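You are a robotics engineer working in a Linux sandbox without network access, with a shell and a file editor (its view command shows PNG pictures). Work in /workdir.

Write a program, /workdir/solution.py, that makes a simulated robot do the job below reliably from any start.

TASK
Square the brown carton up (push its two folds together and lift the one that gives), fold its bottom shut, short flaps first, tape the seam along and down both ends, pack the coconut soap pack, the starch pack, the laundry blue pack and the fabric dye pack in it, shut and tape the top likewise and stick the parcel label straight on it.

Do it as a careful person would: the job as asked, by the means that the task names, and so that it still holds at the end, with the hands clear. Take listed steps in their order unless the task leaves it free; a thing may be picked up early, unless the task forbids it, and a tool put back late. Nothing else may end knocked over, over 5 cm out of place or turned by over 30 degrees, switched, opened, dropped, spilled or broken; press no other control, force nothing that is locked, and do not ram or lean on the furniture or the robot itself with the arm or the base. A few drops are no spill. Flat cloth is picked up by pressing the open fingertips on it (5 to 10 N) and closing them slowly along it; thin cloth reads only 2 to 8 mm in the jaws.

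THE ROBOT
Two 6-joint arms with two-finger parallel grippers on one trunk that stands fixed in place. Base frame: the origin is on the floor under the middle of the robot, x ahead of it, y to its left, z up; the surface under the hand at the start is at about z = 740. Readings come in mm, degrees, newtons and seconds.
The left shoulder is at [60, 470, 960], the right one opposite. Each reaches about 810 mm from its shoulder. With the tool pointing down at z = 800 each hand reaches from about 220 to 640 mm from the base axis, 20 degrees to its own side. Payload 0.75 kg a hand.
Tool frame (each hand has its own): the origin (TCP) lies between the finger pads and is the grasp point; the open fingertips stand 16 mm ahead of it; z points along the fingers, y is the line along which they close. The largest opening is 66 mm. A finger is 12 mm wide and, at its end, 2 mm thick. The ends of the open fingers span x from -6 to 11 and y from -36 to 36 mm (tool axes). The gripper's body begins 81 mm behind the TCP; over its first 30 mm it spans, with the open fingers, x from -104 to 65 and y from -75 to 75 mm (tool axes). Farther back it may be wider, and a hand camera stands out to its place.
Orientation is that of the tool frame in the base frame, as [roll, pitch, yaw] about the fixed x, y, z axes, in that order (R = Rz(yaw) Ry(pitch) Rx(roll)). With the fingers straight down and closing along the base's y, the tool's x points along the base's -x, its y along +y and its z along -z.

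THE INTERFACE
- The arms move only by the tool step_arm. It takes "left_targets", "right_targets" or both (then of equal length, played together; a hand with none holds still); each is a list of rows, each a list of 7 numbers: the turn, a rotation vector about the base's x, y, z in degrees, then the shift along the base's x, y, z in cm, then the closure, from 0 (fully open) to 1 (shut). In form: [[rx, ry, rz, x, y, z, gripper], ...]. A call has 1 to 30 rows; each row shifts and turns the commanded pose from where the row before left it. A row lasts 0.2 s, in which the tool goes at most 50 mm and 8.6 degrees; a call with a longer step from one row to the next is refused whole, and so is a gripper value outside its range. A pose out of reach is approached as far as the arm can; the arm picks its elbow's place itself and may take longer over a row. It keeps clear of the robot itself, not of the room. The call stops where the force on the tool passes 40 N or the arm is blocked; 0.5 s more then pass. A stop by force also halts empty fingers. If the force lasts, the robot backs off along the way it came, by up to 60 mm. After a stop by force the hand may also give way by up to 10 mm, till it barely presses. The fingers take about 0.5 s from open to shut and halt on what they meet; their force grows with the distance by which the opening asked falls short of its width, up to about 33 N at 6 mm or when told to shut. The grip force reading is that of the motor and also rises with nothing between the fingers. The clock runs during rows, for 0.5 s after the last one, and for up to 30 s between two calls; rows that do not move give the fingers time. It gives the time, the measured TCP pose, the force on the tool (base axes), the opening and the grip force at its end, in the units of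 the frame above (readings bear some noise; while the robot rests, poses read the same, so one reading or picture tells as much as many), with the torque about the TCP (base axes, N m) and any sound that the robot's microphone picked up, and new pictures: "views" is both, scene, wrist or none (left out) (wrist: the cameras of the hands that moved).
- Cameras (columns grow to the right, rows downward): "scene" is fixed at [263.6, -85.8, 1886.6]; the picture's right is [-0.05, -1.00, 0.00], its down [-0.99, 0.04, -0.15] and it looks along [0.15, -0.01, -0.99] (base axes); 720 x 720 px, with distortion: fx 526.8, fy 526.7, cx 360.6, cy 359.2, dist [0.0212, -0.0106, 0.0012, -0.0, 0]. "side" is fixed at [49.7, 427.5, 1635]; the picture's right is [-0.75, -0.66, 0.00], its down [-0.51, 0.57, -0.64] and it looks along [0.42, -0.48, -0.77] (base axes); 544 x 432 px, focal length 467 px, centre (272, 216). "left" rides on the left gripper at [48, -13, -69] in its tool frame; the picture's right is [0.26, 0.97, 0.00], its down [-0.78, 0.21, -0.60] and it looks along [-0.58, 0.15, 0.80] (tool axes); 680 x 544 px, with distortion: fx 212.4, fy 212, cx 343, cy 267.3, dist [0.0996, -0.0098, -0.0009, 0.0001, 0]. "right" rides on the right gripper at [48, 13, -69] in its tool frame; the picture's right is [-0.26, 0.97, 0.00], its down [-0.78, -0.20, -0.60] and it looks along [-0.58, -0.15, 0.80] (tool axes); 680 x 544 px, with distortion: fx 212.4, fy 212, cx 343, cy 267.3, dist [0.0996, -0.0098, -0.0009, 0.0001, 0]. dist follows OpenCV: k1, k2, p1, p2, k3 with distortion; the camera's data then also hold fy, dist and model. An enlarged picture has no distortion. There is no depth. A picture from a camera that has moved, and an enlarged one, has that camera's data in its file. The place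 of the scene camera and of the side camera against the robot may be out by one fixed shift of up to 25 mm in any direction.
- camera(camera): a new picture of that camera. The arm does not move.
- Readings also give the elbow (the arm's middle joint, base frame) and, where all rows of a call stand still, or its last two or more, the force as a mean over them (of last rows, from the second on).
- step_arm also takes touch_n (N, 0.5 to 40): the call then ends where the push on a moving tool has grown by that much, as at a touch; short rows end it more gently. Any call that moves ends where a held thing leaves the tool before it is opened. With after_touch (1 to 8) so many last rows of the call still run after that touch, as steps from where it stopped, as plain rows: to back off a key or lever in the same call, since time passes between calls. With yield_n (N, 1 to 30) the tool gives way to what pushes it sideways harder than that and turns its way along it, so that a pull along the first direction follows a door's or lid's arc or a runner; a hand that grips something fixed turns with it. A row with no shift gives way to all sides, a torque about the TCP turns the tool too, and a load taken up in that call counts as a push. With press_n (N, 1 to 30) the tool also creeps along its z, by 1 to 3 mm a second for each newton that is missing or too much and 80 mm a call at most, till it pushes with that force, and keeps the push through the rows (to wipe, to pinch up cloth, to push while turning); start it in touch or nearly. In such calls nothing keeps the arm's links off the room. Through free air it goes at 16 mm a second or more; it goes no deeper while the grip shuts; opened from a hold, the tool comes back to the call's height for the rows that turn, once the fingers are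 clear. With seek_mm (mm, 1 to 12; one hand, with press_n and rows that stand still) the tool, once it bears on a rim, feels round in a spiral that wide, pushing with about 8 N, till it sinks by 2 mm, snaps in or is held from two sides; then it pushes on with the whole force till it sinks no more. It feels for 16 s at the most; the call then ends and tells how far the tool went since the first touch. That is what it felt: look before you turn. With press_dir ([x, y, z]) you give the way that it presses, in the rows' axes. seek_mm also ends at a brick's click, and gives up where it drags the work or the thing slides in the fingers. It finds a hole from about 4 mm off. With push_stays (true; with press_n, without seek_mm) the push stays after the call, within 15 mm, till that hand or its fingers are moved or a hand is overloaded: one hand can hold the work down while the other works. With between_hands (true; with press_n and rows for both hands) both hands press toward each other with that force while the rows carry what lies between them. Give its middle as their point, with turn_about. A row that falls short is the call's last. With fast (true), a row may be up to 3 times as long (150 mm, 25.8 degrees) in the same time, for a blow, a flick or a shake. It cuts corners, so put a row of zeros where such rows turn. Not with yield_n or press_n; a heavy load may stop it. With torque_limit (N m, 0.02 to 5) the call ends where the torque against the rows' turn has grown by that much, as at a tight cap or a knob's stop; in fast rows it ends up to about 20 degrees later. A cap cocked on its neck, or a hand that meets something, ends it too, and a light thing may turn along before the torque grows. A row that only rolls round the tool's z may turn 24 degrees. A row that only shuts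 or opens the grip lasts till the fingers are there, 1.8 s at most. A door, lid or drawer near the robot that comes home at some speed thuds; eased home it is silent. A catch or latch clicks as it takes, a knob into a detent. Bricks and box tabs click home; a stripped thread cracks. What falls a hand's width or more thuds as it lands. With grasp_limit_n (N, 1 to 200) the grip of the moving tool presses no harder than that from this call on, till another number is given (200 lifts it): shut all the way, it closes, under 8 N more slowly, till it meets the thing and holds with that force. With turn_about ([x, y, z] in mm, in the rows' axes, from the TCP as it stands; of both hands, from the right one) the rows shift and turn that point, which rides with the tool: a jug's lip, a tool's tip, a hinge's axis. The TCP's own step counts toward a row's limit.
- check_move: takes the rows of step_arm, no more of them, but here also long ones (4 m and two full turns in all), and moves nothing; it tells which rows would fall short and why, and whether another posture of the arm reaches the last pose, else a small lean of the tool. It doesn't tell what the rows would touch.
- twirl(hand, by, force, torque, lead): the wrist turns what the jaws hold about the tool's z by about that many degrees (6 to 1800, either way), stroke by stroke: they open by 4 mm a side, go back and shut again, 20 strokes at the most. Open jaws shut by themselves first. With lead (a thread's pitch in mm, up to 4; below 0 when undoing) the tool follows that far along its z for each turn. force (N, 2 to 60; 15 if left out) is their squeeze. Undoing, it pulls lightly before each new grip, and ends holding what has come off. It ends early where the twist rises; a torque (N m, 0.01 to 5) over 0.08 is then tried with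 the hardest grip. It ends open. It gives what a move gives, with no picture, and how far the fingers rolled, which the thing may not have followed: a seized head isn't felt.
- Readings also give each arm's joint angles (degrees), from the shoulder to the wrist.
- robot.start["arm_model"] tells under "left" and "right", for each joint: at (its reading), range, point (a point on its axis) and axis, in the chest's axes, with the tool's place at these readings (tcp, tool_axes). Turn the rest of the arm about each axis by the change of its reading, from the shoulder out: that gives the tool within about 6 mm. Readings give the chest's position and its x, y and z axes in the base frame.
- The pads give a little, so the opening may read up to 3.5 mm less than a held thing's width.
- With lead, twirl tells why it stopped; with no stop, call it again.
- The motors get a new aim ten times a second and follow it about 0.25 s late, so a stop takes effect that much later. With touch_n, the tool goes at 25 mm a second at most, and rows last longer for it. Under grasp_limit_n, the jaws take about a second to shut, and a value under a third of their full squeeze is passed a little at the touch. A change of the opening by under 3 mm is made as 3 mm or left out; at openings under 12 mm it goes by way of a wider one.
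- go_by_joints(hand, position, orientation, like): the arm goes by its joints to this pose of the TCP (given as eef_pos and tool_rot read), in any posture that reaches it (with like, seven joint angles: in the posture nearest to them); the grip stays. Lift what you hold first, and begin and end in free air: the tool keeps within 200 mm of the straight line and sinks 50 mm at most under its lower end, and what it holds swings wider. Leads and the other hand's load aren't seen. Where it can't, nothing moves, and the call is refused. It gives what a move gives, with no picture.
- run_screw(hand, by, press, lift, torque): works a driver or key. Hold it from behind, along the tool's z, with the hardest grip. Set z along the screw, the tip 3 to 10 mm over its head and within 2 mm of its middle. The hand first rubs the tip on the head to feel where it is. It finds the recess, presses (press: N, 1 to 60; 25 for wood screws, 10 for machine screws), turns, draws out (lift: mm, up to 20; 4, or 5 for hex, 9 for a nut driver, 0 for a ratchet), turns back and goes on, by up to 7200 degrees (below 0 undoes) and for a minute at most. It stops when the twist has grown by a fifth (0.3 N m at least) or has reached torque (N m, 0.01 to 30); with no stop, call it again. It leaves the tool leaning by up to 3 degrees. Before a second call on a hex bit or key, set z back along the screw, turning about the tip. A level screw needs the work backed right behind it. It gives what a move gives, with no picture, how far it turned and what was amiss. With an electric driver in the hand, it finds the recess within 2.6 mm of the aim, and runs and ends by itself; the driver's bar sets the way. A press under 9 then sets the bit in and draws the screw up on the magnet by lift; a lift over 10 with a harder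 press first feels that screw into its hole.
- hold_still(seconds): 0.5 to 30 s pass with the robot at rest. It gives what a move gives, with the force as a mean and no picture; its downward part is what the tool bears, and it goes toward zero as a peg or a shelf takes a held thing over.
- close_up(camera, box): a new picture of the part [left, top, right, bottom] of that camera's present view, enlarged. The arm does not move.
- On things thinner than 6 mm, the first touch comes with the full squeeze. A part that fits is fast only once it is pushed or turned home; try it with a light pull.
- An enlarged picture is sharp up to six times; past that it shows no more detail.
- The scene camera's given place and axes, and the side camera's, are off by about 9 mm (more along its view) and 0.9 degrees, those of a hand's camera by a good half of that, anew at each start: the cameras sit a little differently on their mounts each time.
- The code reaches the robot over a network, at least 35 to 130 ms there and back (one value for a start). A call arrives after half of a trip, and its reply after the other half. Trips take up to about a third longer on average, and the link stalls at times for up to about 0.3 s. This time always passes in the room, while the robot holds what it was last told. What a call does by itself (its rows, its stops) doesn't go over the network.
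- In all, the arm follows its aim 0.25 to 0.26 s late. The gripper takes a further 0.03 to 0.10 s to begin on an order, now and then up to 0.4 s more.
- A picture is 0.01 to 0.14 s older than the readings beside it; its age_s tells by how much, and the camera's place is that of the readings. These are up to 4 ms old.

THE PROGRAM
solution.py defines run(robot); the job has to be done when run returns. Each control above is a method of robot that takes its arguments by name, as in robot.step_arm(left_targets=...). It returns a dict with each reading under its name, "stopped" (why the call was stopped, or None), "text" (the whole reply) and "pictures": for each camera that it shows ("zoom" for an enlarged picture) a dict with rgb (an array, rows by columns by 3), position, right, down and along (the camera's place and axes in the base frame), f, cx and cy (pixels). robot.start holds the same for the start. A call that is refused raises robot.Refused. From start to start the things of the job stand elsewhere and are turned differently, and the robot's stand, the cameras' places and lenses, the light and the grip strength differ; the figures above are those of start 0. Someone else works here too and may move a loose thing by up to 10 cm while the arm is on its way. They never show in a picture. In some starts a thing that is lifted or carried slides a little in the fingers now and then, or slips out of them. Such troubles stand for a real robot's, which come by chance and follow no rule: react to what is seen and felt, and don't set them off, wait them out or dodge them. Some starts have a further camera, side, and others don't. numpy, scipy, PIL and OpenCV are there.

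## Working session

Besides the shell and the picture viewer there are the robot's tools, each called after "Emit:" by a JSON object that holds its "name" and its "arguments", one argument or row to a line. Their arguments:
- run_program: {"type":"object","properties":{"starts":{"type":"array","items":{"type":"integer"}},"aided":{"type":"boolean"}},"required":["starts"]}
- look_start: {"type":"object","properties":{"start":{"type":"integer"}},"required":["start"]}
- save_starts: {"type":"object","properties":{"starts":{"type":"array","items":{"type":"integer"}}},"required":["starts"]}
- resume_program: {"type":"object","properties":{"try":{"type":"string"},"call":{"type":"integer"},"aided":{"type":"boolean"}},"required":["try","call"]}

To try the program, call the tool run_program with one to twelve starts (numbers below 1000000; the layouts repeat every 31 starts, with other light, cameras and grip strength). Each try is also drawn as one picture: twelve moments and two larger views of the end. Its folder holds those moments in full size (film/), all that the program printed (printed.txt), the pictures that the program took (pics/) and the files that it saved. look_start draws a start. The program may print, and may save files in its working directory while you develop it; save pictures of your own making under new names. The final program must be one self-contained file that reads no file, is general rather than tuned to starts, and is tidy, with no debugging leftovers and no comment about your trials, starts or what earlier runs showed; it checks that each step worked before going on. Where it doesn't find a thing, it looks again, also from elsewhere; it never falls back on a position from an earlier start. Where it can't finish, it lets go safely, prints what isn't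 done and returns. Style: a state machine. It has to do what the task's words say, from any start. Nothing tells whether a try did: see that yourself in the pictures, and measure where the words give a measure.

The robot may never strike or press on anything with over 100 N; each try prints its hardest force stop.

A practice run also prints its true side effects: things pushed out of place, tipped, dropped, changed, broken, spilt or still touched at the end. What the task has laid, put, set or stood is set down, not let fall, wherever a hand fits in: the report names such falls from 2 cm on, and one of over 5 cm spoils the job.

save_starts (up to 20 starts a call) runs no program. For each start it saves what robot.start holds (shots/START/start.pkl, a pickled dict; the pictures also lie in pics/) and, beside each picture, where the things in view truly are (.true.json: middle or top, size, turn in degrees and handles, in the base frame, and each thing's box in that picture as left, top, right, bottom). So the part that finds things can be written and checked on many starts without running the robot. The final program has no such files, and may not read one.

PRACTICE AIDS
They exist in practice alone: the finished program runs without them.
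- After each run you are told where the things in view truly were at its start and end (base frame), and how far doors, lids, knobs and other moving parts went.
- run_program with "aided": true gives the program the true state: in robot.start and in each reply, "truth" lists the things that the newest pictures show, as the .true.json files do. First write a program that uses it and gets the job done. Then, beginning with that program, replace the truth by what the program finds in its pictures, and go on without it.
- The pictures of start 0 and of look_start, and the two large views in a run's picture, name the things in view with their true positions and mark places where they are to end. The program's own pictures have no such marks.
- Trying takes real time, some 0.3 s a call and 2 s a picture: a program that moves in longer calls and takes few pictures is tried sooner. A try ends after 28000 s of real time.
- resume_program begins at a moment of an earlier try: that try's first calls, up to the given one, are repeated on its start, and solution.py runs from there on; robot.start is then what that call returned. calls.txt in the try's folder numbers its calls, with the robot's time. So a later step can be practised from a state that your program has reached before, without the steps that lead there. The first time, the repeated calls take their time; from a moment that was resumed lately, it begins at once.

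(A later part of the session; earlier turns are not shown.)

```bash
cd /workdir; cp -r src src_070; cat src/a_motion.py
```

```text
"""Squares up a flat carton, tapes its bottom, packs it, tapes its top and labels it.

Lengths are in mm, angles in degrees, forces in newtons, all in the base frame unless said otherwise.
"""
from collections import Counter, namedtuple
from itertools import product

import cv2
import numpy as np
from scipy.optimize import least_squares
from scipy.spatial.transform import Rotation

TABLE = 740.0
X, Y, Z = np.eye(3)
ZERO = np.zeros(3)


class Trouble(Exception):
    """A step did not go as it should."""


class Blocked(Trouble):
    """A motion was stopped by force or fell short."""


# ------------------------------------------------------------------ geometry

def vec(*values):
    return np.array(values, float)


def unit(v):
    return np.asarray(v, float) / np.linalg.norm(v)


def sin(a):
    return np.sin(np.radians(a))


def cos(a):
    return np.cos(np.radians(a))


def tan(a):
    return np.tan(np.radians(a))


def atan2(y, x):
    return np.degrees(np.arctan2(y, x))


def wrap(a, period=360):
    return (a + period / 2) % period - period / 2


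def turn(rotvec):
    return Rotation.from_rotvec(rotvec, degrees=True).as_matrix()


def turn_between(a, b):
    """The rotation vector that takes the axes a to the axes b."""
    return Rotation.from_matrix(b @ a.T).as_rotvec(degrees=True)


def yaw(a):
    c, s = cos(a), sin(a)
    return np.array([[c, -s, 0], [s, c, 0], [0, 0, 1]])


def pitch(a):
    c, s = cos(a), sin(a)
    return np.array([[c, 0, s], [0, 1, 0], [-s, 0, c]])


def axes(z, y):
    """Tool axes with the fingers along z, closing as nearly along y as they can."""
    z = unit(z)
    y = unit(y - z * (y @ z))
    return np.stack([np.cross(y, z), y, z], 1)


def leaning(y, *leans):
    """Tool axes that point down and close along y, with the wrist leant by each (direction, angle)."""
    return axes(-Z - sum(d * tan(a) for d, a in leans), y)


class Place:
    """A level frame on the table: u runs along a thing, n across it."""

    def __init__(self, x, y, heading):
        self.centre = vec(x, y, TABLE)
        self.heading = heading
        self.u, self.n = yaw(heading).T[:2]

    def at(self, u=0.0, n=0.0, z=0.0):
        return self.centre + self.u * u + self.n * n + Z * z

    def local(self, p):
        return (p - self.centre) @ yaw(self.heading)

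    def placed(self, points):
        return self.centre + points @ yaw(self.heading).T

    def moved(self, u=0.0, n=0.0, turned=0.0):
        return Place(*self.at(u, n)[:2], self.heading + turned)

    def shifted(self, by):
        return Place(*(self.centre + by)[:2], self.heading)

    def near(self, other, distance, angle):
        return np.linalg.norm(self.centre - other.centre) < distance and abs(wrap(self.heading - other.heading)) < angle


class Block(namedtuple("Block", "place length width height")):
    """A box that stands on the table."""

    def distance(self, points, radii=0):
        """From the nearest of the balls round these points; below zero where one reaches inside."""
        beyond = np.abs(self.place.local(points)) - vec(self.length / 2, self.width / 2, self.height)
        return (np.linalg.norm(np.maximum(beyond, 0), axis=1) + np.minimum(beyond.max(1), 0) - radii).min()


# ------------------------------------------------------------------ the arms

HANDS = ("left", "right")
SIDE = {"left": -1, "right": 1}
SHOULDER = {"left": vec(60, 470, 960), "right": vec(60, -470, 960)}
UPPER_ARM, FOREARM, HAND, ELBOW_KINK = 305.94, 300.0, 199.7, 11.31
LOWEST, HIGHEST = vec(-172, -102, 4, -172, -103, -172), vec(172, 68, 176, 172, 124, 172)
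STICTION = vec(0.2, 1.1, 0.5, 0.22, 0.23, 0.28)     # how far each joint stays behind its command
GIVE = vec(0.37, 0.27, 0.14, 0.59, 0.14, 2.1)       # how far each joint yields to one N m
STRETCH = (0, 18, 40, 60), (-18, 0, 6, 42)          # leeway by elbow angle: a straight arm reads its friction as force
FINGERTIPS = vec(0, 0, 16)
FULL_OPENING = 66.0
CRUISE = 285.0                                      # the height above the table that is clear of all the work
HULL = np.array([(x, y, z) for x in (-25, 25) for y in (-75, -35, 0, 35, 75) for z in (-81, -111)]
                + [(x, y, z) for x, z in ((65, -69), (65, -94), (-101, -96), (-90, -150)) for y in (-25, 25)]
                + [(x, y, z) for x in (-35, 35) for y in (-35, 35) for z in (-140, -200)]
                + [(x, y, -35) for x in (-18, 22) for y in (-52, 52)], float)      # points on the hand's body
PEDESTAL = Block(Place(0, 0, 0), 340, 1300, 94)

Way = namedtuple("Way", "p R grip push", defaults=(None,) * 4)
Way.__doc__ = "A waypoint: the working point, tool axes, closure and force to exert; None keeps the last."


def links(hand, q):
    """The elbow, the wrist, the tool's axes and the six joint axes at the joint angles q."""
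    s = SIDE[hand]
    trunk = yaw(s * q[0])
    forearm = trunk @ pitch(q[1] + q[2])
    rolled = forearm @ yaw(s * q[3])
    R = rolled @ pitch(q[4]) @ yaw(s * q[5])
    elbow = SHOULDER[hand] + (trunk @ pitch(q[1] + ELBOW_KINK))[:, 2] * UPPER_ARM
    wrist = elbow + forearm[:, 2] * FOREARM
    return elbow, wrist, R, (s * Z, trunk[:, 1], trunk[:, 1], s * forearm[:, 2], rolled[:, 1], s * R[:, 2])


def forward(hand, q):
    _, wrist, R, _ = links(hand, q)
    return wrist + R[:, 2] * HAND, R


def inverse(hand, p, R):
    """The joint angles (elbow up, wrist bent forward) of a TCP pose, or None where it is too far."""
    s = SIDE[hand]
    w = p - R[:, 2] * HAND - SHOULDER[hand]
    d = np.linalg.norm(w)
    if d > UPPER_ARM + FOREARM - 2:
        return None
    base = atan2(w[1], w[0])
    raised = np.degrees(np.arccos((UPPER_ARM ** 2 + d * d - FOREARM ** 2) / (2 * UPPER_ARM * d)))
    bent = np.degrees(np.arccos((d * d - UPPER_ARM ** 2 - FOREARM ** 2) / (2 * UPPER_ARM * FOREARM)))
    shoulder = atan2(np.hypot(w[0], w[1]), w[2]) - raised - ELBOW_KINK
    elbow = bent + ELBOW_KINK
    M = (yaw(base) @ pitch(shoulder + elbow)).T @ R
    return vec(s * base, shoulder, elbow, s * atan2(M[1, 2], M[0, 2]),
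               np.degrees(np.arccos(np.clip(M[2, 2], -1, 1))), s * atan2(M[2, 1], -M[2, 0]))


def sag(hand, q):
    """How far the joints sink under the arm's own weight."""
    _, _, R, axis = links(hand, q)
    moment, out = np.cross(R[:, 2], -Z), sin(q[1] + q[2])
    return vec(0, 1.2 * sin(q[1] + ELBOW_KINK) + 0.55 * out, 0.4 * out,
               0.55 * moment @ axis[3], 0.15 * moment @ axis[4], 0)


def strain(hand, q, force, point):
    """How far the joints' commands must lead for a point of the tool to exert a force."""
    elbow, wrist, R, axis = links(hand, q)
    p = wrist + R @ (point + Z * HAND)
    pivots = (SHOULDER[hand], SHOULDER[hand], elbow, wrist, wrist, wrist)
    return GIVE * vec(*[np.cross(p - o, force) @ a for o, a in zip(pivots, axis)]) / 1000


class Arm:
    """One arm's calibration, its load and what it was last told."""

    def __init__(self, hand):
        self.hand = hand
        self.offset, self.shift = np.zeros(6), ZERO     # true pose = forward(reading + offset) + shift
        self.mount = np.zeros(6)                        # the hand camera's turn and shift on its mount
        self.point = FINGERTIPS                         # the working point, in the tool's frame
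        self.weight, self.weight_at, self.load = 0.0, ZERO, []  # the load's parts are convex, in the tool's frame
        self.grip, self.push = 0.0, ZERO
        self.command = self.aim = None
        self.adrift = False                             # whether the commanded pose is only roughly known
        self.lag, self.trim = np.zeros(6), np.zeros(6)

    def pose(self, q):
        p, R = forward(self.hand, q + self.offset)
        return p + self.shift + R @ self.point, R

    def solve(self, p, R):
        """The joint readings that put the working point at p, or None where the arm can't."""
        q = inverse(self.hand, p - self.shift - R @ self.point, R)
        if q is None or np.any(q - self.offset < LOWEST) or np.any(q - self.offset > HIGHEST):
            return None
        return q - self.offset

    def leeway(self, ways, obstacles=()):
        """How far the arm stays from its limits and from obstacles; below zero where it can't follow the waypoints."""
        path = [inverse(self.hand, way.p - self.shift - way.R @ self.point, way.R) for way in ways]
        if any(q is None for q in path):
            return -100.0
        path = np.array(path) - self.offset
        if len(path) > 1 and np.abs(np.diff(path, axis=0))[:, 3:].max() > 130:
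            return -100.0
        hull = np.concatenate([way.p + (HULL - self.point) @ way.R.T for way in ways])
        room = min(block.distance(hull) for block in (PEDESTAL, *obstacles))
        elbow = min(np.interp(path[:, 2].min(), *STRETCH), 160 - path[:, 2].max())
        return min((path - LOWEST).min(), (HIGHEST - path).min(), elbow, path[:, 4].min() - 8, room / 3)

    def arch(self, q, steps):
        """The way to q with the joints turning evenly, and the shoulder drawn back so that the hand leaves and arrives steeply."""
        points = np.array([self.pose(k)[0] for k in np.linspace(self.aim, q, 21)])
        gone = np.append(0, np.cumsum(np.linalg.norm(np.diff(points[:, :2], axis=0), axis=1)))
        wanted = np.minimum(TABLE + CRUISE, np.minimum(points[0, 2] + gone / 2, points[-1, 2] + (gone[-1] - gone) / 2))
        rise = np.degrees((wanted - points[:, 2]) / np.linalg.norm((points - SHOULDER[self.hand])[:, :2], axis=1))
        back = np.clip(max(rise[1:-1] / sin(np.arange(9, 180, 9))), 0, 9)
        return np.linspace(self.aim, q, steps + 1) - np.outer(sin(np.linspace(0, 180, steps + 1)), vec(0, back, 0, 0, 0, 0))

    def lead(self, q, lag, push):
        """The TCP pose to command so that the soft joints come to rest at q."""
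        load = strain(self.hand, q, push, self.point) + strain(self.hand, q, Z * self.weight, self.weight_at)
        return forward(self.hand, q - sag(self.hand, q) + STICTION * lag + self.trim + load)

    def unload(self):
        self.point, self.weight, self.load = FINGERTIPS, 0.0, []

    def restart(self, command, q, adrift):
        self.command, self.aim, self.push, self.adrift = command, q, ZERO, adrift
        self.lag, self.trim = np.clip(sag(self.hand, q) / STICTION, -1, 1), np.zeros(6)


class Body:
    """Moves the two arms in true coordinates, allowing for their sag, friction and give."""

    def __init__(self, robot):
        self.robot = robot
        self.reading = robot.start
        self.arms = {hand: Arm(hand) for hand in HANDS}
        self.sounds = []

    def call(self, control, **arguments):
        try:
            reply = getattr(self.robot, control)(**arguments)
        except self.robot.Refused as refusal:
            raise Trouble(f"{control} was refused: {refusal}") from refusal
        if "left_eef_pos" in reply:
            self.reading = reply
        if reply.get("heard"):
            self.sounds += str(reply["heard"]).split(", ")
        return reply

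    def joints(self, hand):
        return np.array(self.reading[hand + "_joint angles"], float)[[0, 1, 3, 4, 5, 6]]

    def pose(self, hand):
        return self.arms[hand].pose(self.joints(hand))

    def aim(self, hand):
        return self.arms[hand].pose(self.arms[hand].aim)

    def miss(self, hand):
        """Where the working point is, less where it should be."""
        return self.pose(hand)[0] - self.aim(hand)[0]

    def opening(self, hand):
        return self.reading[hand + "_grip_width"]

    def holds(self, hand):
        """Whether a hand is shut on something as thick as a pack or a handle."""
        return self.arms[hand].grip == 1 and self.opening(hand) > 15

    def ease(self, ways, obstacles=()):
        return min(self.arms[hand].leeway(ways[hand], obstacles) for hand in ways)

    def choose(self, options, plan, enough=6, obstacles=()):
        """The first option whose waypoints the hands follow with ease, or else the easiest."""
        return max(options, key=lambda option: min(enough, self.ease(plan(option), obstacles)))

    def wait(self, seconds):
        self.call("hold_still", seconds=seconds)

    def take_over(self, hand, p, R):
        """Brings an arm to a pose by the robot's own planner, which fixes its commanded pose."""
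        angles = Rotation.from_matrix(R).as_euler("xyz", degrees=True)
        self.call("go_by_joints", hand=hand, position=p.tolist(), orientation=angles.tolist(),
                  like=[float(a) for a in self.reading[hand + "_joint angles"]])
        self.arms[hand].restart((p, R), self.joints(hand), False)

    def steady(self, *hands):
        """Fixes the commanded poses again that a stop has left uncertain."""
        for hand in hands:
            arm = self.arms[hand]
            if arm.adrift:
                self.take_over(hand, *forward(hand, arm.aim - sag(hand, arm.aim)))

    def grip(self, hand, closure, **options):
        """Shuts or opens the fingers with the arm at rest; gives the opening reached."""
        self.arms[hand].grip = closure
        self.call("step_arm", **{hand + "_targets": [[0, 0, 0, 0, 0, 0, closure]] * 2}, **options)
        return self.opening(hand)

    def move(self, ways, step=25, twist=6):
        """Straight moves through waypoints, the hands in time with each other; step is mm a row."""
        legs = {}
        for hand, way in ways.items():
            arm = self.arms[hand]
            legs[hand] = [Way(*self.aim(hand), arm.grip, arm.push)]
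            for given in ([way] if isinstance(way, Way) else way):
                legs[hand].append(Way(*[old if new is None else new for old, new in zip(legs[hand][-1], given)]))
        paths = {hand: [] for hand in legs}
        for i in range(1, max(map(len, legs.values()))):
            pairs = {hand: (leg[min(i - 1, len(leg) - 1)], leg[min(i, len(leg) - 1)]) for hand, leg in legs.items()}
            rows = max(max(np.linalg.norm(b.p - a.p) / step, np.linalg.norm(turn_between(a.R, b.R)) / twist,
                           np.linalg.norm(b.push - a.push) / 4) for a, b in pairs.values())
            rows = max(1, int(np.ceil(rows - 1e-6)))
            for hand, (a, b) in pairs.items():
                for k in np.arange(1, rows + 1) / rows:
                    q = self.arms[hand].solve(a.p + (b.p - a.p) * k, turn(turn_between(a.R, b.R) * k) @ a.R)
                    last = paths[hand][-1][0] if paths[hand] else self.arms[hand].aim
                    if q is None or np.abs(q - last).max() > 60:
                        raise Trouble(f"the {hand} arm can't go straight to {b.p.round()}")
                    paths[hand].append((q, b.grip, a.push + (b.push - a.push) * k))
        self.play(paths)

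    def swing(self, ways, step=42, twist=7.5):
        """Moves by the joints through free air."""
        self.steady(*ways)
        ends = {hand: self.arms[hand].solve(way.p, way.R) for hand, way in ways.items()}
        for hand, q in ends.items():
            if q is None:
                raise Trouble(f"the {hand} arm can't reach {ways[hand].p.round()}")
        if all(np.abs(q - self.arms[hand].aim).max() < 0.1 and ways[hand].grip is None for hand, q in ends.items()):
            return
        rows = 1
        for hand, q in ends.items():
            poses = [forward(hand, k) for k in self.arms[hand].arch(q, 20)]
            for (p, R), (p2, R2) in zip(poses, poses[1:]):
                rows = max(rows, 20 * np.linalg.norm(p2 - p) / step, 20 * np.linalg.norm(turn_between(R, R2)) / twist)
        paths = {}
        for hand, q in ends.items():
            arm = self.arms[hand]
            grip = arm.grip if ways[hand].grip is None else ways[hand].grip
            paths[hand] = [(k, grip, ZERO) for k in arm.arch(q, int(np.ceil(rows)))[1:]]
        self.play(paths)
        for hand in ways:
            self.arms[hand].adrift = np.linalg.norm(self.miss(hand)) > 18
        self.steady(*ways)

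    def settle(self, *hands, within=1.5, tries=3):
        """Trims the commands of free hands until they stand where they should."""
        for _ in range(tries):
            astray = [hand for hand in hands if np.linalg.norm(self.miss(hand)) > within]
            if not astray:
                return
            for hand in astray:
                arm = self.arms[hand]
                error = arm.aim - self.joints(hand)
                wrong, onward = np.abs(error) > 0.1, np.sign(error) == np.sign(arm.lag)
                arm.trim = np.clip(arm.trim + error * wrong * np.where(onward, 0.9, 0.5), -0.7, 0.7)
                lag = np.sign(error) * np.where(onward, np.maximum(np.abs(arm.lag), 0.8), 0.5)
                arm.lag = np.where(wrong, lag, arm.lag)
            self.play({hand: [(self.arms[hand].aim, self.arms[hand].grip, self.arms[hand].push)] for hand in astray})

    def play(self, paths):
        """Sends paths of (joint angles, closure, force) to the robot as rows."""
        states = {}
        for hand, path in paths.items():
            arm = self.arms[hand]
            states[hand] = [(arm.command, arm.aim, arm.lag, arm.grip, arm.push)]
            for q, grip, push in path:
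                _, last, lag, _, _ = states[hand][-1]
                lag = np.clip(lag + (q - last) / 0.15, -1, 1)
                states[hand].append((arm.lead(q, lag, push), q, lag, grip, push))
        rows, after = {hand: [] for hand in paths}, {hand: [] for hand in paths}
        for i in range(1, len(next(iter(states.values())))):
            steps = {hand: (s[i][0][0] - s[i - 1][0][0], turn_between(s[i - 1][0][1], s[i][0][1]))
                     for hand, s in states.items()}
            parts = 1 + int(max(max(np.linalg.norm(d) / 49, np.linalg.norm(r) / 8.5) for d, r in steps.values()))
            for hand, (shift, rotvec) in steps.items():
                (p, R), q = states[hand][i - 1][:2]
                _, q2, lag, grip, push = states[hand][i]
                for k in np.arange(1, parts + 1) / parts:
                    rows[hand].append([float(v) for v in (*rotvec / parts, *shift / parts / 10, grip)])
                    after[hand].append(((p + shift * k, turn(rotvec * k) @ R), q + (q2 - q) * k, lag, grip, push))
        for i in range(0, len(next(iter(rows.values()))), 30):
            reply = self.call("step_arm", **{hand + "_targets": rows[hand][i:i + 30] for hand in rows})
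            short = any("out of reach" in key for key in reply)
            for hand in rows:
                arm = self.arms[hand]
                arm.command, arm.aim, arm.lag, arm.grip, arm.push = after[hand][i:i + 30][-1]
            if reply["stopped"] or short:
                self.regain({hand: after[hand][i:i + 30] for hand in rows}, "now the measured" in str(reply["stopped"]))
                raise Blocked(reply["stopped"] or "a pose was out of reach")

    def regain(self, planned, reset):
        """Works out the commanded poses after a call that ended early; a reset makes both the measured ones."""
        for hand in HANDS if reset else planned:
            q = self.joints(hand)
            if reset:
                R = Rotation.from_euler("xyz", self.reading[hand + "_tool_rot"], degrees=True).as_matrix()
                command = vec(*self.reading[hand + "_eef_pos"]), R
            else:
                command = min(planned[hand], key=lambda state: np.abs(state[1] - q).sum())[0]
            self.arms[hand].restart(command, q, True)
```

```bash
cd /workdir; sed -n 1,420p src/d_job.py
```

```text
# ------------------------------------------------------------------ the job

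STEPS = ("square the carton up", "fold the bottom shut", "tape the bottom", *[f"pack the {name}" for name in PACKS],
         "fold the top shut", "tape the top", "put the tape gun back", "stick the label on")
SEAM_HEIGHT = {"bottom": 179.0, "top": 105.5}           # of the shut flaps, with that face of the carton up
SPREAD = {"bottom": 0, "top": -38}                      # how far in the long flaps stand before they are folded
TAPE_DOWN = {"bottom": (54, 50), "top": (45, 43)}       # how far down the near and the far end the roller goes
GUN_LEAN, GUN_ANGLE = 15.0, 35.0                        # of the fingers toward the nose: picking up, and in use
GUN_WEIGHT, GUN_NOSE, ROLLER_RADIUS = 4.5, 191.0, 12.0
GUN_GRIP, GUN_BALANCE = vec(55.5, 0, -7), vec(110, 10, 0)
GUN_DISCS = vec((-50, 0, 12), (-10, 0, 12), (30, 0, 12), (70, 0, 14), (*GUN_ROLL[:2], 54), (190, -15, 25), (*GUN_ROLLER[:2], 14))
GUN_FINGERS = vec((GUN_GRIP[0] - 10, 0, 38))            # the room that they take at the handle, as a disc likewise
BERTH = {"bottom": 105, "top": 85}                      # that its grip and its roll need from the standing carton
ROLLING = END_WALL + ROLLER_RADIUS                      # where the roller's middle is on an end wall
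WALL_TILT, WALL_TWIST = {1: -4, -1: 64}, {1: 10, -1: 8} # of the gun on the near and the far end; of the hand beyond that
FLOOR, PACK_BITE = 7.5, 16.0
PACKING = {                                             # place in the carton, lean of the hand that puts it there
    "coconut soap pack": (52, -35, 25), "starch pack": (52, 35, 25),
    "laundry blue pack": (-48, -35, -6), "fabric dye pack": (-48, 35, -6),
}
LABEL_ASIDE = 29.0
FINGER_CORNER = vec(-6, 0, 16)
BACK_OF_TABLE = Block(Place(900, 0, 0), 500, 2000, 450)
BEYOND_CARTON = (vec(-40, 400, 390), vec(-150, 300, 450), vec(60, 330, 440))    # a hand camera's places, from the left
OVERHEAD = ((-50, 400, Y), (-90, 420, X), (40, 330, Y))                         # its places ahead and up, and its wide way


def room(block, G, discs):
    """The gap between a block and discs (x, y, radius) that go with a thing at G."""
    return block.distance(G.placed(discs * [1, 1, 0]), discs[:, 2])


def crowding(K, face, G):
    """How much too near the gun lying at G is to the carton standing at K."""
    return max(0, BERTH[face] - Block(K, 227, 157, 200).distance(G.placed(vec(GUN_GRIP, GUN_ROLL))))


class Folds(namedtuple("Folds", "K near back rest floor", defaults=(2.0, 0.0))):
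    """The poses that square up the carton lying at K.

    The hands work at near along the folds, the left one leant across by back;
    rest and floor are the heights at which the left and the right one feel the table.
    """

    def post(self, u, z=0, lean=29, push=0):
        """The shut left hand, as a stop for the left fold."""
        K = self.K
        R = turn(K.u * self.back) @ leaning(-K.u, (-K.u, lean))
        return Way(K.at(u, self.near, self.rest + z), R, 1.0, (K.u - Z / 4) * push)

    def guard(self, angle):
        """The left hand, climbing the wall that rises over it."""
        height = np.interp(angle, [68, 78, 88, 100], [0, 16, 34, 58])
        return self.post(-114 + height / tan(angle), height, np.interp(angle, [68, 78, 88, 100], [29, 35, 42, 48]))

    def lifter(self, u, z, lean=10, push=0):
        """The corner of the right fingers, against the right fold."""
        K = self.K
        return Way(K.at(u, self.near, self.floor + z), leaning(-K.n, (K.u, lean)), 0.8, -K.u * push)

    def arc(self, angle, inside):
        """The right hand with the wall raised by angle, that far inside the fold's circle."""
        r = WIDTH - inside
        return self.lifter(LENGTH / 2 + r * cos(angle), CARD + r * sin(angle), np.interp(angle, [20, 60], [10, 20]))

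    def ways(self):
        return {"left": [self.post(-119, 90), self.post(-119), self.guard(100)],
                "right": [self.lifter(269, 90), self.lifter(269, 0), self.arc(100, 8)]}


class Job:
    """The steps of the job; each is a state of the machine and gives the next one."""

    def __init__(self, robot):
        self.body = Body(robot)
        self.eyes = Eyes(self.body)
        self.face, self.done = "bottom", set()
        self.seen = {}                                  # the last sighting of each thing
        self.carton = self.station = self.tray = self.feeder = self.folds = None
        self.gun_home = self.gun_aside = self.gun_axes = self.label_hold = None
        self.gun_handled = False                        # since it was last seen
        self.twist = self.droop = 0                     # of the hand that presses the roller on a wall
        self.strip_whole = False                        # whether the tape has sounded as if laid in one piece
        self.label_down = False                         # whether the label has touched the carton

    # ---- looking

    def watching(self, hand, eye, target, wide):
        """The pose that puts a hand's camera at eye, aimed at target with its wide way about along wide."""
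        arm, lens = self.body.arms[hand], self.eyes.lenses[hand][0]
        ways = [Way(eye + R @ (arm.point - lens), R) for R in (axes(target - eye, wide), axes(target - eye, -wide))]
        return self.body.choose(ways, lambda way: {hand: [way]}, 30)

    def park(self, *hands, attempt=0):
        """Takes hands aside, to where their cameras see the carton."""
        target = self.station.at(z=100) if self.station else vec(430, -30, TABLE)
        self.body.swing({hand: self.watching(hand, target * [1, 1, 0] + Z * TABLE + BEYOND_CARTON[attempt] * [1, -SIDE[hand], 1],
                                             target, X) for hand in hands})

    def find(self, things, near, reach, turns, viewpoint):
        """Looks for one of these things, from up to three viewpoints; viewpoint moves the hands and names the cameras."""
        views = []
        for attempt in range(3):
            views = views[-2:] + self.eyes.look(viewpoint(attempt), near.at(z=things[0].height), max(reach) + 200)
            sighting = self.eyes.locate(views, things, near, reach, turns)
            if sighting.sure():
                self.seen[sighting.thing.name] = sighting
                return sighting
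        raise Trouble(f"the {things[0].name} can't be made out")

    def from_aside(self, attempt, hands=HANDS):
        self.park(*hands, attempt=attempt)
        return ["scene", *hands]

    def find_carton(self, *things, near=None, hands=HANDS):
        sighting = self.find(things, near or self.seen["carton"].place, (130, 130), range(-48, 49, 6),
                             lambda attempt: self.from_aside(attempt, hands))
        self.carton = sighting.place
        return sighting

    def find_from_above(self, hand, thing, near, reach, turns):
        def viewpoint(attempt):
            ahead, up, wide = OVERHEAD[attempt]
            self.body.swing({hand: self.watching(hand, vec(min(near.centre[0], 500) + ahead, near.centre[1], TABLE + up),
                                                 near.at(z=thing.height), wide)})
            return ["scene", hand]

        return self.find([thing], near, reach, turns, viewpoint).place

    def find_gun(self):
        """Looks for the lying tape gun; where someone else has moved it, that is where it belongs from now on."""
        before = self.seen["tape gun"].place if self.gun_home else Place(380, -330, 0)
        G = self.find_from_above("right", LYING_GUN, before, (230, 230), range(-180, 180, 6))
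        if not self.gun_home or not (self.gun_handled or G.near(before, 20, 10)):
            self.gun_home = self.gun_aside = G
        self.gun_handled = False
        return G

    def find_label(self):
        L = self.find_from_above("right", flat_label(FEEDER[2]), Place(440, -490, 0), (200, 220), range(-48, 49, 6))
        self.feeder = Block(L.moved(FEEDER_AHEAD), *FEEDER)
        return L

    def track_carton(self):
        """Follows the shut carton, which the hands at work on it may have shifted."""
        thing = standing(self.face, 90, 90, 1)
        views = self.eyes.look(["scene"], self.carton.at(z=thing.height), 250)
        now = self.eyes.refine(views, thing, self.carton, thing.usual, (36, 24, 14, 8, 5, 4))
        if now.sure() and not now.place.near(self.carton, 5, 2):
            self.carton = now.place

    def confirm(self, name, *cameras):
        """Makes sure, with the hands close by, that a thing is still where it was seen; gives its place."""
        before = self.seen[name]
        views = self.eyes.look(cameras, before.place.at(z=before.thing.height), 250)
        now = self.eyes.refine(views, before.thing, before.place, before.shape, (10, 6, 4))
        if now.support < 0.35 or np.linalg.norm(now.place.centre - before.place.centre) > 8 + 3 * now.doubt:
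            raise Trouble(f"the {name} is no longer where it was seen")
        return now.place if now.sure() else before.place

    def tape_shows(self, height, *hands):
        """Whether tape is seen at that height: by the left hand on the far end wall, by the right hand on the near one."""
        K, top = self.carton, SEAM_HEIGHT[self.face]

        def facing(hand):
            end = SIDE[hand]
            ways = [self.watching(hand, K.at(end * (END_WALL + out), -end * aside, top + up), K.at(end * END_WALL, 0, top - 35), K.n)
                    for out, aside, up in ((150, 40, 110), (140, 80, 120), (130, 130, 130), (100, 140, 150))]
            return self.body.choose(ways, lambda way: {hand: [way]}, 6, [BACK_OF_TABLE])

        self.body.swing({hand: facing(hand) for hand in hands})
        views = self.eyes.look(hands, K.centre, 0)
        self.park(*hands)
        return all(self.eyes.taped(view, K, SIDE[view.camera], height) for view in views)

    # ---- small moves

    def nudge(self, shifts, step=15):
        self.body.move({hand: Way(self.body.aim(hand)[0] + shift, push=ZERO) for hand, shift in shifts.items()}, step)

    def withdraw(self, *hands):
        """Backs hands off what they press, then along their fingers, and lifts them clear of the work."""
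        body = self.body
        for hand in hands:
            (p, R), push = body.aim(hand), body.arms[hand].push
            toward = unit((SHOULDER[hand] - p) * [1, 1, 0])

            def plan(pull):
                free = p - unit(push) * 30 + toward * pull / 5 if push.any() else p
                back = free - R[:, 2] * 35 + toward * pull / 5
                high = back + Z * max(0, TABLE + 270 - back[2]) + toward * pull
                return {hand: [Way(way, R, push=ZERO) for way in (free, back, high)][0 if push.any() else 1:]}

            if p[2] < TABLE + 230 or push.any():
                body.move(plan(body.choose((0, 30, 60, 100, 150, 220), plan, 5)), 13)

    def set_down(self, *hands):
        """Lowers hands until something bears what they carry."""
        body = self.body
        while all(body.miss(hand)[2] < 8 and body.aim(hand)[0][2] > TABLE + 40 for hand in hands):
            body.move({hand: Way(body.aim(hand)[0] - Z * 12) for hand in hands}, 12)

    def let_go(self, *hands):
        """Opens whatever the hands pinch and takes them away."""
        body = self.body
        for hand in hands:
            body.arms[hand].unload()
            if body.arms[hand].grip == 1 and body.opening(hand) > 2:
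                body.grip(hand, max(0.0, 1 - (body.opening(hand) + 18) / FULL_OPENING), grasp_limit_n=200)
        self.withdraw(*hands)

    # ---- getting ready

    def get_ready(self):
        for hand in HANDS:
            self.body.take_over(hand, vec(350, -450 * SIDE[hand], 1080), leaning(Y))
        return self.calibrate

    def calibration_poses(self, hand, target, count):
        """Poses that show the target to a hand's camera, with the arm's joints as different as can be."""
        arm, lens = self.body.arms[hand], self.eyes.lenses[hand][0]
        toward = unit((SHOULDER[hand] - target) * [1, 1, 0])
        options = []
        for back, aside, roll, distance in product((-10, 15, 35, 50), (-45, -22, 0, 22, 45), range(0, 360, 45), (300, 390)):
            R = leaning(yaw(roll) @ Y, (toward, back), (np.cross(Z, toward), aside))
            way = Way(target + R @ (arm.point - lens - Z * distance), R)
            if (way.p - R[:, 2] * HAND)[2] > TABLE + 300 and arm.leeway([way], [BACK_OF_TABLE]) > 12:
                options.append((arm.solve(way.p, way.R), way))
        options = [(q, way) for q, way in options if q[2] < 140]
        angles = np.array([q for q, _ in options]) * [1, 1, 1, 1, 1, 0.6]
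        chosen = [np.linalg.norm(angles - angles.mean(0), axis=1).argmin()]
        while len(chosen) < count:
            chosen.append(np.linalg.norm(angles[:, None] - angles[chosen], axis=2).min(1).argmax())
        return [options[i][1] for i in sorted(chosen, key=lambda i: angles[i, 5])]

    def calibrate(self):
        """Learns how the arms and cameras truly sit from pictures of the flat carton."""
        body, eyes = self.body, self.eyes
        K = self.find([lying(FLAT, 0.2)], Place(450, 40, -90), (150, 240), range(-48, 49, 4),
                      lambda attempt: self.from_aside(attempt)[:1]).place
        middle = K.at(WIDTH / 2, 0, 10)
        views = eyes.look(["scene"], middle, 260)
        for hand in HANDS:
            for way in self.calibration_poses(hand, middle, 8):
                try:
                    body.swing({hand: way})
                except Blocked:
                    self.park(hand)
                views += eyes.look([hand], middle, 0)
            self.park(hand)
            self.confirm("carton", "scene")
        self.seen["carton"] = self.seen["carton"]._replace(place=eyes.calibrate(K, views))
        return self.survey

    def survey(self):
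        """Finds the tray, the tape gun and the label feeder, among which the carton is to be worked on."""
        near, packs = Place(480, 330, 0), []
        for name in PACKS:
            packs.append(self.find_from_above("left", lying_pack(name), near, (220, 240), range(-90, 90, 10)))
        heading = packs[0].heading + np.mean([wrap(P.heading - packs[0].heading, 180) for P in packs])
        self.tray = Block(Place(*np.mean([P.centre[:2] for P in packs], 0), heading), *TRAY)
        self.park("left")
        self.find_label()
        return self.size_up

    def choose_station(self, face, gun=None):
        """A place for the standing carton that both arms work well at, clear of the tray and of the gun."""
        def place(y):
            return Place(385, y, np.interp(y, [-70, 0], [-42, -34]) if face == "bottom" else -31)

        def cost(y):
            S = place(y)
            rim = np.array([S.at(u, n) for u in np.linspace(-114, 114, 13) for n in (-79, 0, 79)])
            cramped = max(0, 18 - self.tray.distance(rim)) + (crowding(S, face, gun) / 2 if gun else 0)
            return cramped + abs(y - (-40 if face == "bottom" else -15)) / 10

        return place(min(range(-70, 21, 2), key=cost))

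    # ---- squaring

    def size_up(self):
        """Picks the way of squaring the carton that the arms reach and that has the most room."""
        body = self.body
        G = self.find_gun()
        K = self.find_carton(lying(FLAT, 0.2), lying(20), lying(50)).place
        body.arms["right"].point = FINGER_CORNER
        felt = self.folds[3:] if self.folds else ()
        options = [Folds(K, *option, *felt) for option in ((0, 0), (-30, 0), (30, 0), (0, -15), (-35, 10), (-35, 20), (-35, 30))]
        ease = [min(6, body.ease(folds.ways())) for folds in options]
        body.arms["right"].unload()
        shifts = sorted((vec(x, y, 0) for x in range(0, -91, -5) for y in range(0, -91, -5)), key=np.linalg.norm)
        flat, station = Block(K.moved(WIDTH / 2), 374, 255, 60), self.choose_station("bottom")
        held = np.concatenate([GUN_DISCS, GUN_FINGERS])

        def shortfall(block, discs, shift, wanted):
            least = min(room(block, G.shifted(shift * k), discs) for k in (0.5, 1))
            return max(0, min(wanted, room(block, G, discs)) - least)

        def effort(shift):
            cramped = shortfall(self.feeder, held, shift, 8) + shortfall(flat, GUN_DISCS, shift, 5)
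            cramped += max(0, 350 - G.shifted(shift).at(*GUN_BALANCE)[0]) * shift.any()
            return np.linalg.norm(shift) + 30 * shift.any() + 10 * cramped + 5 * max(0, crowding(station, "bottom", G.shifted(shift)) - 5)

        efforts = [effort(shift) for shift in shifts]

        def cost(pair):
            i, j = pair
            folds = options[i]
            cramped = max(0, 4 + 4 * (j > 0) - room(Block(K.moved(290, folds.near), 42, 58, 60), G.shifted(shifts[j]), GUN_DISCS))
            cramped += max(0, 8 - self.tray.distance(K.placed(vec((-128, folds.near, 0)))))
            return efforts[j] + 10 * cramped + 40 * (6 - ease[i]) + i

        i, j = min(product(range(len(options)), range(len(shifts))), key=cost)
        self.folds, self.gun_aside = options[i], G.shifted(shifts[j])
        return self.make_room if j else self.square

    def make_room(self):
        self.slide_gun(self.gun_aside)
        return self.square

    def pinch_folds(self):
        """Feels for the table, pushes the two folds together at the right height and lifts the one that gives."""
        body, F = self.body, self.folds
        body.move({"left": F.post(-119, -6 - body.miss("left")[2]), "right": F.lifter(269, -4 - body.miss("right")[2])}, 4)
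        F = self.folds = F._replace(rest=body.pose("left")[0][2] - TABLE + 0.5, floor=body.pose("right")[0][2] - TABLE - 1)

        def above(height):
            return body.pose("right")[0][2] - TABLE - F.floor - height

        z, rise = 7.5, 0.0
        for _ in range(3):
            for _ in range(4):
                body.move({"left": F.post(-116), "right": [F.lifter(268, z + 4), F.lifter(268, z), F.lifter(261, z)]}, 4)
                if abs(above(8.3)) < 1.3:
                    break
                z -= 0.8 * above(8.3)
            body.move({"left": [F.post(-113), F.post(-110, push=13)],
                       "right": [F.lifter(259, z), F.lifter(245, z + rise, push=10)]}, 4)
            if above(4.5) > 0:
                break
            rise -= above(7)
        body.move({"right": F.lifter(240, z + rise + 22, push=10)}, 4)
        body.move({"left": [F.post(-110, push=push) for push in (11, 8, 4)],
                   "right": [F.arc(18, 24), F.arc(28, 15), F.arc(38, 9)]}, 6)

    def square(self):
        """Opens the carton into a tube and folds it past square, so that it springs back to square."""
        body, F, K, skew = self.body, self.folds, self.folds.K, self.seen["carton"].shape[0]
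        body.arms["right"].point = FINGER_CORNER
        entry = F.lifter(269, 9) if skew < 10 else F.arc(skew, -18)
        body.swing({"left": F.post(-119, 90), "right": Way(entry.p + Z * 81, entry.R, entry.grip)})
        self.confirm("carton", "scene", *HANDS)
        self.confirm("tape gun", "scene")
        body.move({"left": F.post(-119, 6), "right": entry}, 12)
        if skew < 10:
            self.pinch_folds()
            F, skew = self.folds, 48
        body.move({"left": F.post(-110), "right": [F.arc(a, 8) for a in np.linspace(skew, 68, 4)]}, 8)
        angles = (73, 78, 83, 88, 94, 100)
        body.move({"left": [F.guard(a) for a in angles], "right": [F.arc(a, 8) for a in angles]}, 6)
        slide = np.interp(K.centre[1], [-70, 130], [55, 130])
        self.nudge({hand: K.u * slide for hand in HANDS}, 10)
        held, start = body.aim("right")[0], body.aim("left")[0]

        def over(angle, up=0):
            """The right fingers bear down in the fold's notch, or else the carton would slide rather than bend."""
            radius = np.interp(angle, [85, 100], [148, 144])
            return Way(held + K.u * (radius * cos(angle) - 148 * cos(97)) + Z * (radius * sin(angle) - 148 * sin(97) + up))

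        body.move({"left": [Way(start - K.u * 30 + Z * 10), Way(start - K.u * 140 + Z * 160)],
                   "right": [over(103), over(109)]}, 14)
        body.move({"right": [over(a) for a in np.linspace(109, 139, 5)]}, 8)
        body.wait(3)
        body.move({"right": [over(a) for a in np.linspace(139, 85, 8)]}, 8)
        body.move({"right": [over(60, 19), over(40, 124)]}, 14)
        body.arms["right"].unload()
        if self.find_carton(lying(83), lying(50), lying(20), lying(FLAT, 0.2), near=K.moved(slide)).shape[0] < 70:
            raise Trouble("the carton did not stay square")
        self.done.add("square the carton up")
        return self.stand_up

    def stand_up(self):
        body = self.body
        K, skew = self.carton, self.seen["carton"].shape[0]
        S = self.station = self.choose_station("bottom", self.gun_aside)
        before, after = np.stack([K.u, K.n, Z], 1), np.stack([S.u, -Z, S.n], 1)

        def plan(option):
            slant, aside = option
            first = K.at(WIDTH * cos(skew) + aside, -90, 1.5 * CARD + WIDTH * sin(skew))
            last = S.at(aside, WIDTH / 2 + CARD / 2, 216)
            ways = []
            for k in np.linspace(0, 1, 13):
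                p = first + (last - first) * k
                p[2] = TABLE + 216 * sin(90 * k) + 155 * cos(90 * k) + 28
                frame = turn(turn_between(before, after) * k) @ before
                ways.append(Way(p, frame @ axes(vec(sin(slant), cos(slant), -tan(14 * (1 - k))), Z)))
            R, back = ways[0].R, first - ways[0].R[:, 2] * 62
            return {"left": [Way(back + Z * 50, R, 0.25), Way(back - Z * 4, R), Way(first - Z * 2, R), *ways,
                             Way(last, ways[-1].R)]}

        ways = plan(body.choose([(20, 0), (14, 0), (7, 0), (24, -20), (26, -40), (30, -55)], plan))["left"]
        body.swing({"left": ways[0]})
        self.confirm("carton", "scene", "right")
        body.move({"left": ways[1:3]}, 14)
        body.settle("left")
        if body.grip("left", 1.0) > 7:
            raise Trouble("the flap is not in the fingers")
        body.move({"left": ways[3:-1]}, 18, 5)
        body.move({"left": ways[-1]}, 6)
        body.grip("left", 0.6)
        self.nudge({"left": -body.aim("left")[1][:, 2] * 80})
        self.find_carton(standing("bottom", 0, 0, 3), near=S)
        return self.fold_short_flaps

    # ---- shutting a face

    def fold_short_flaps(self):
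```

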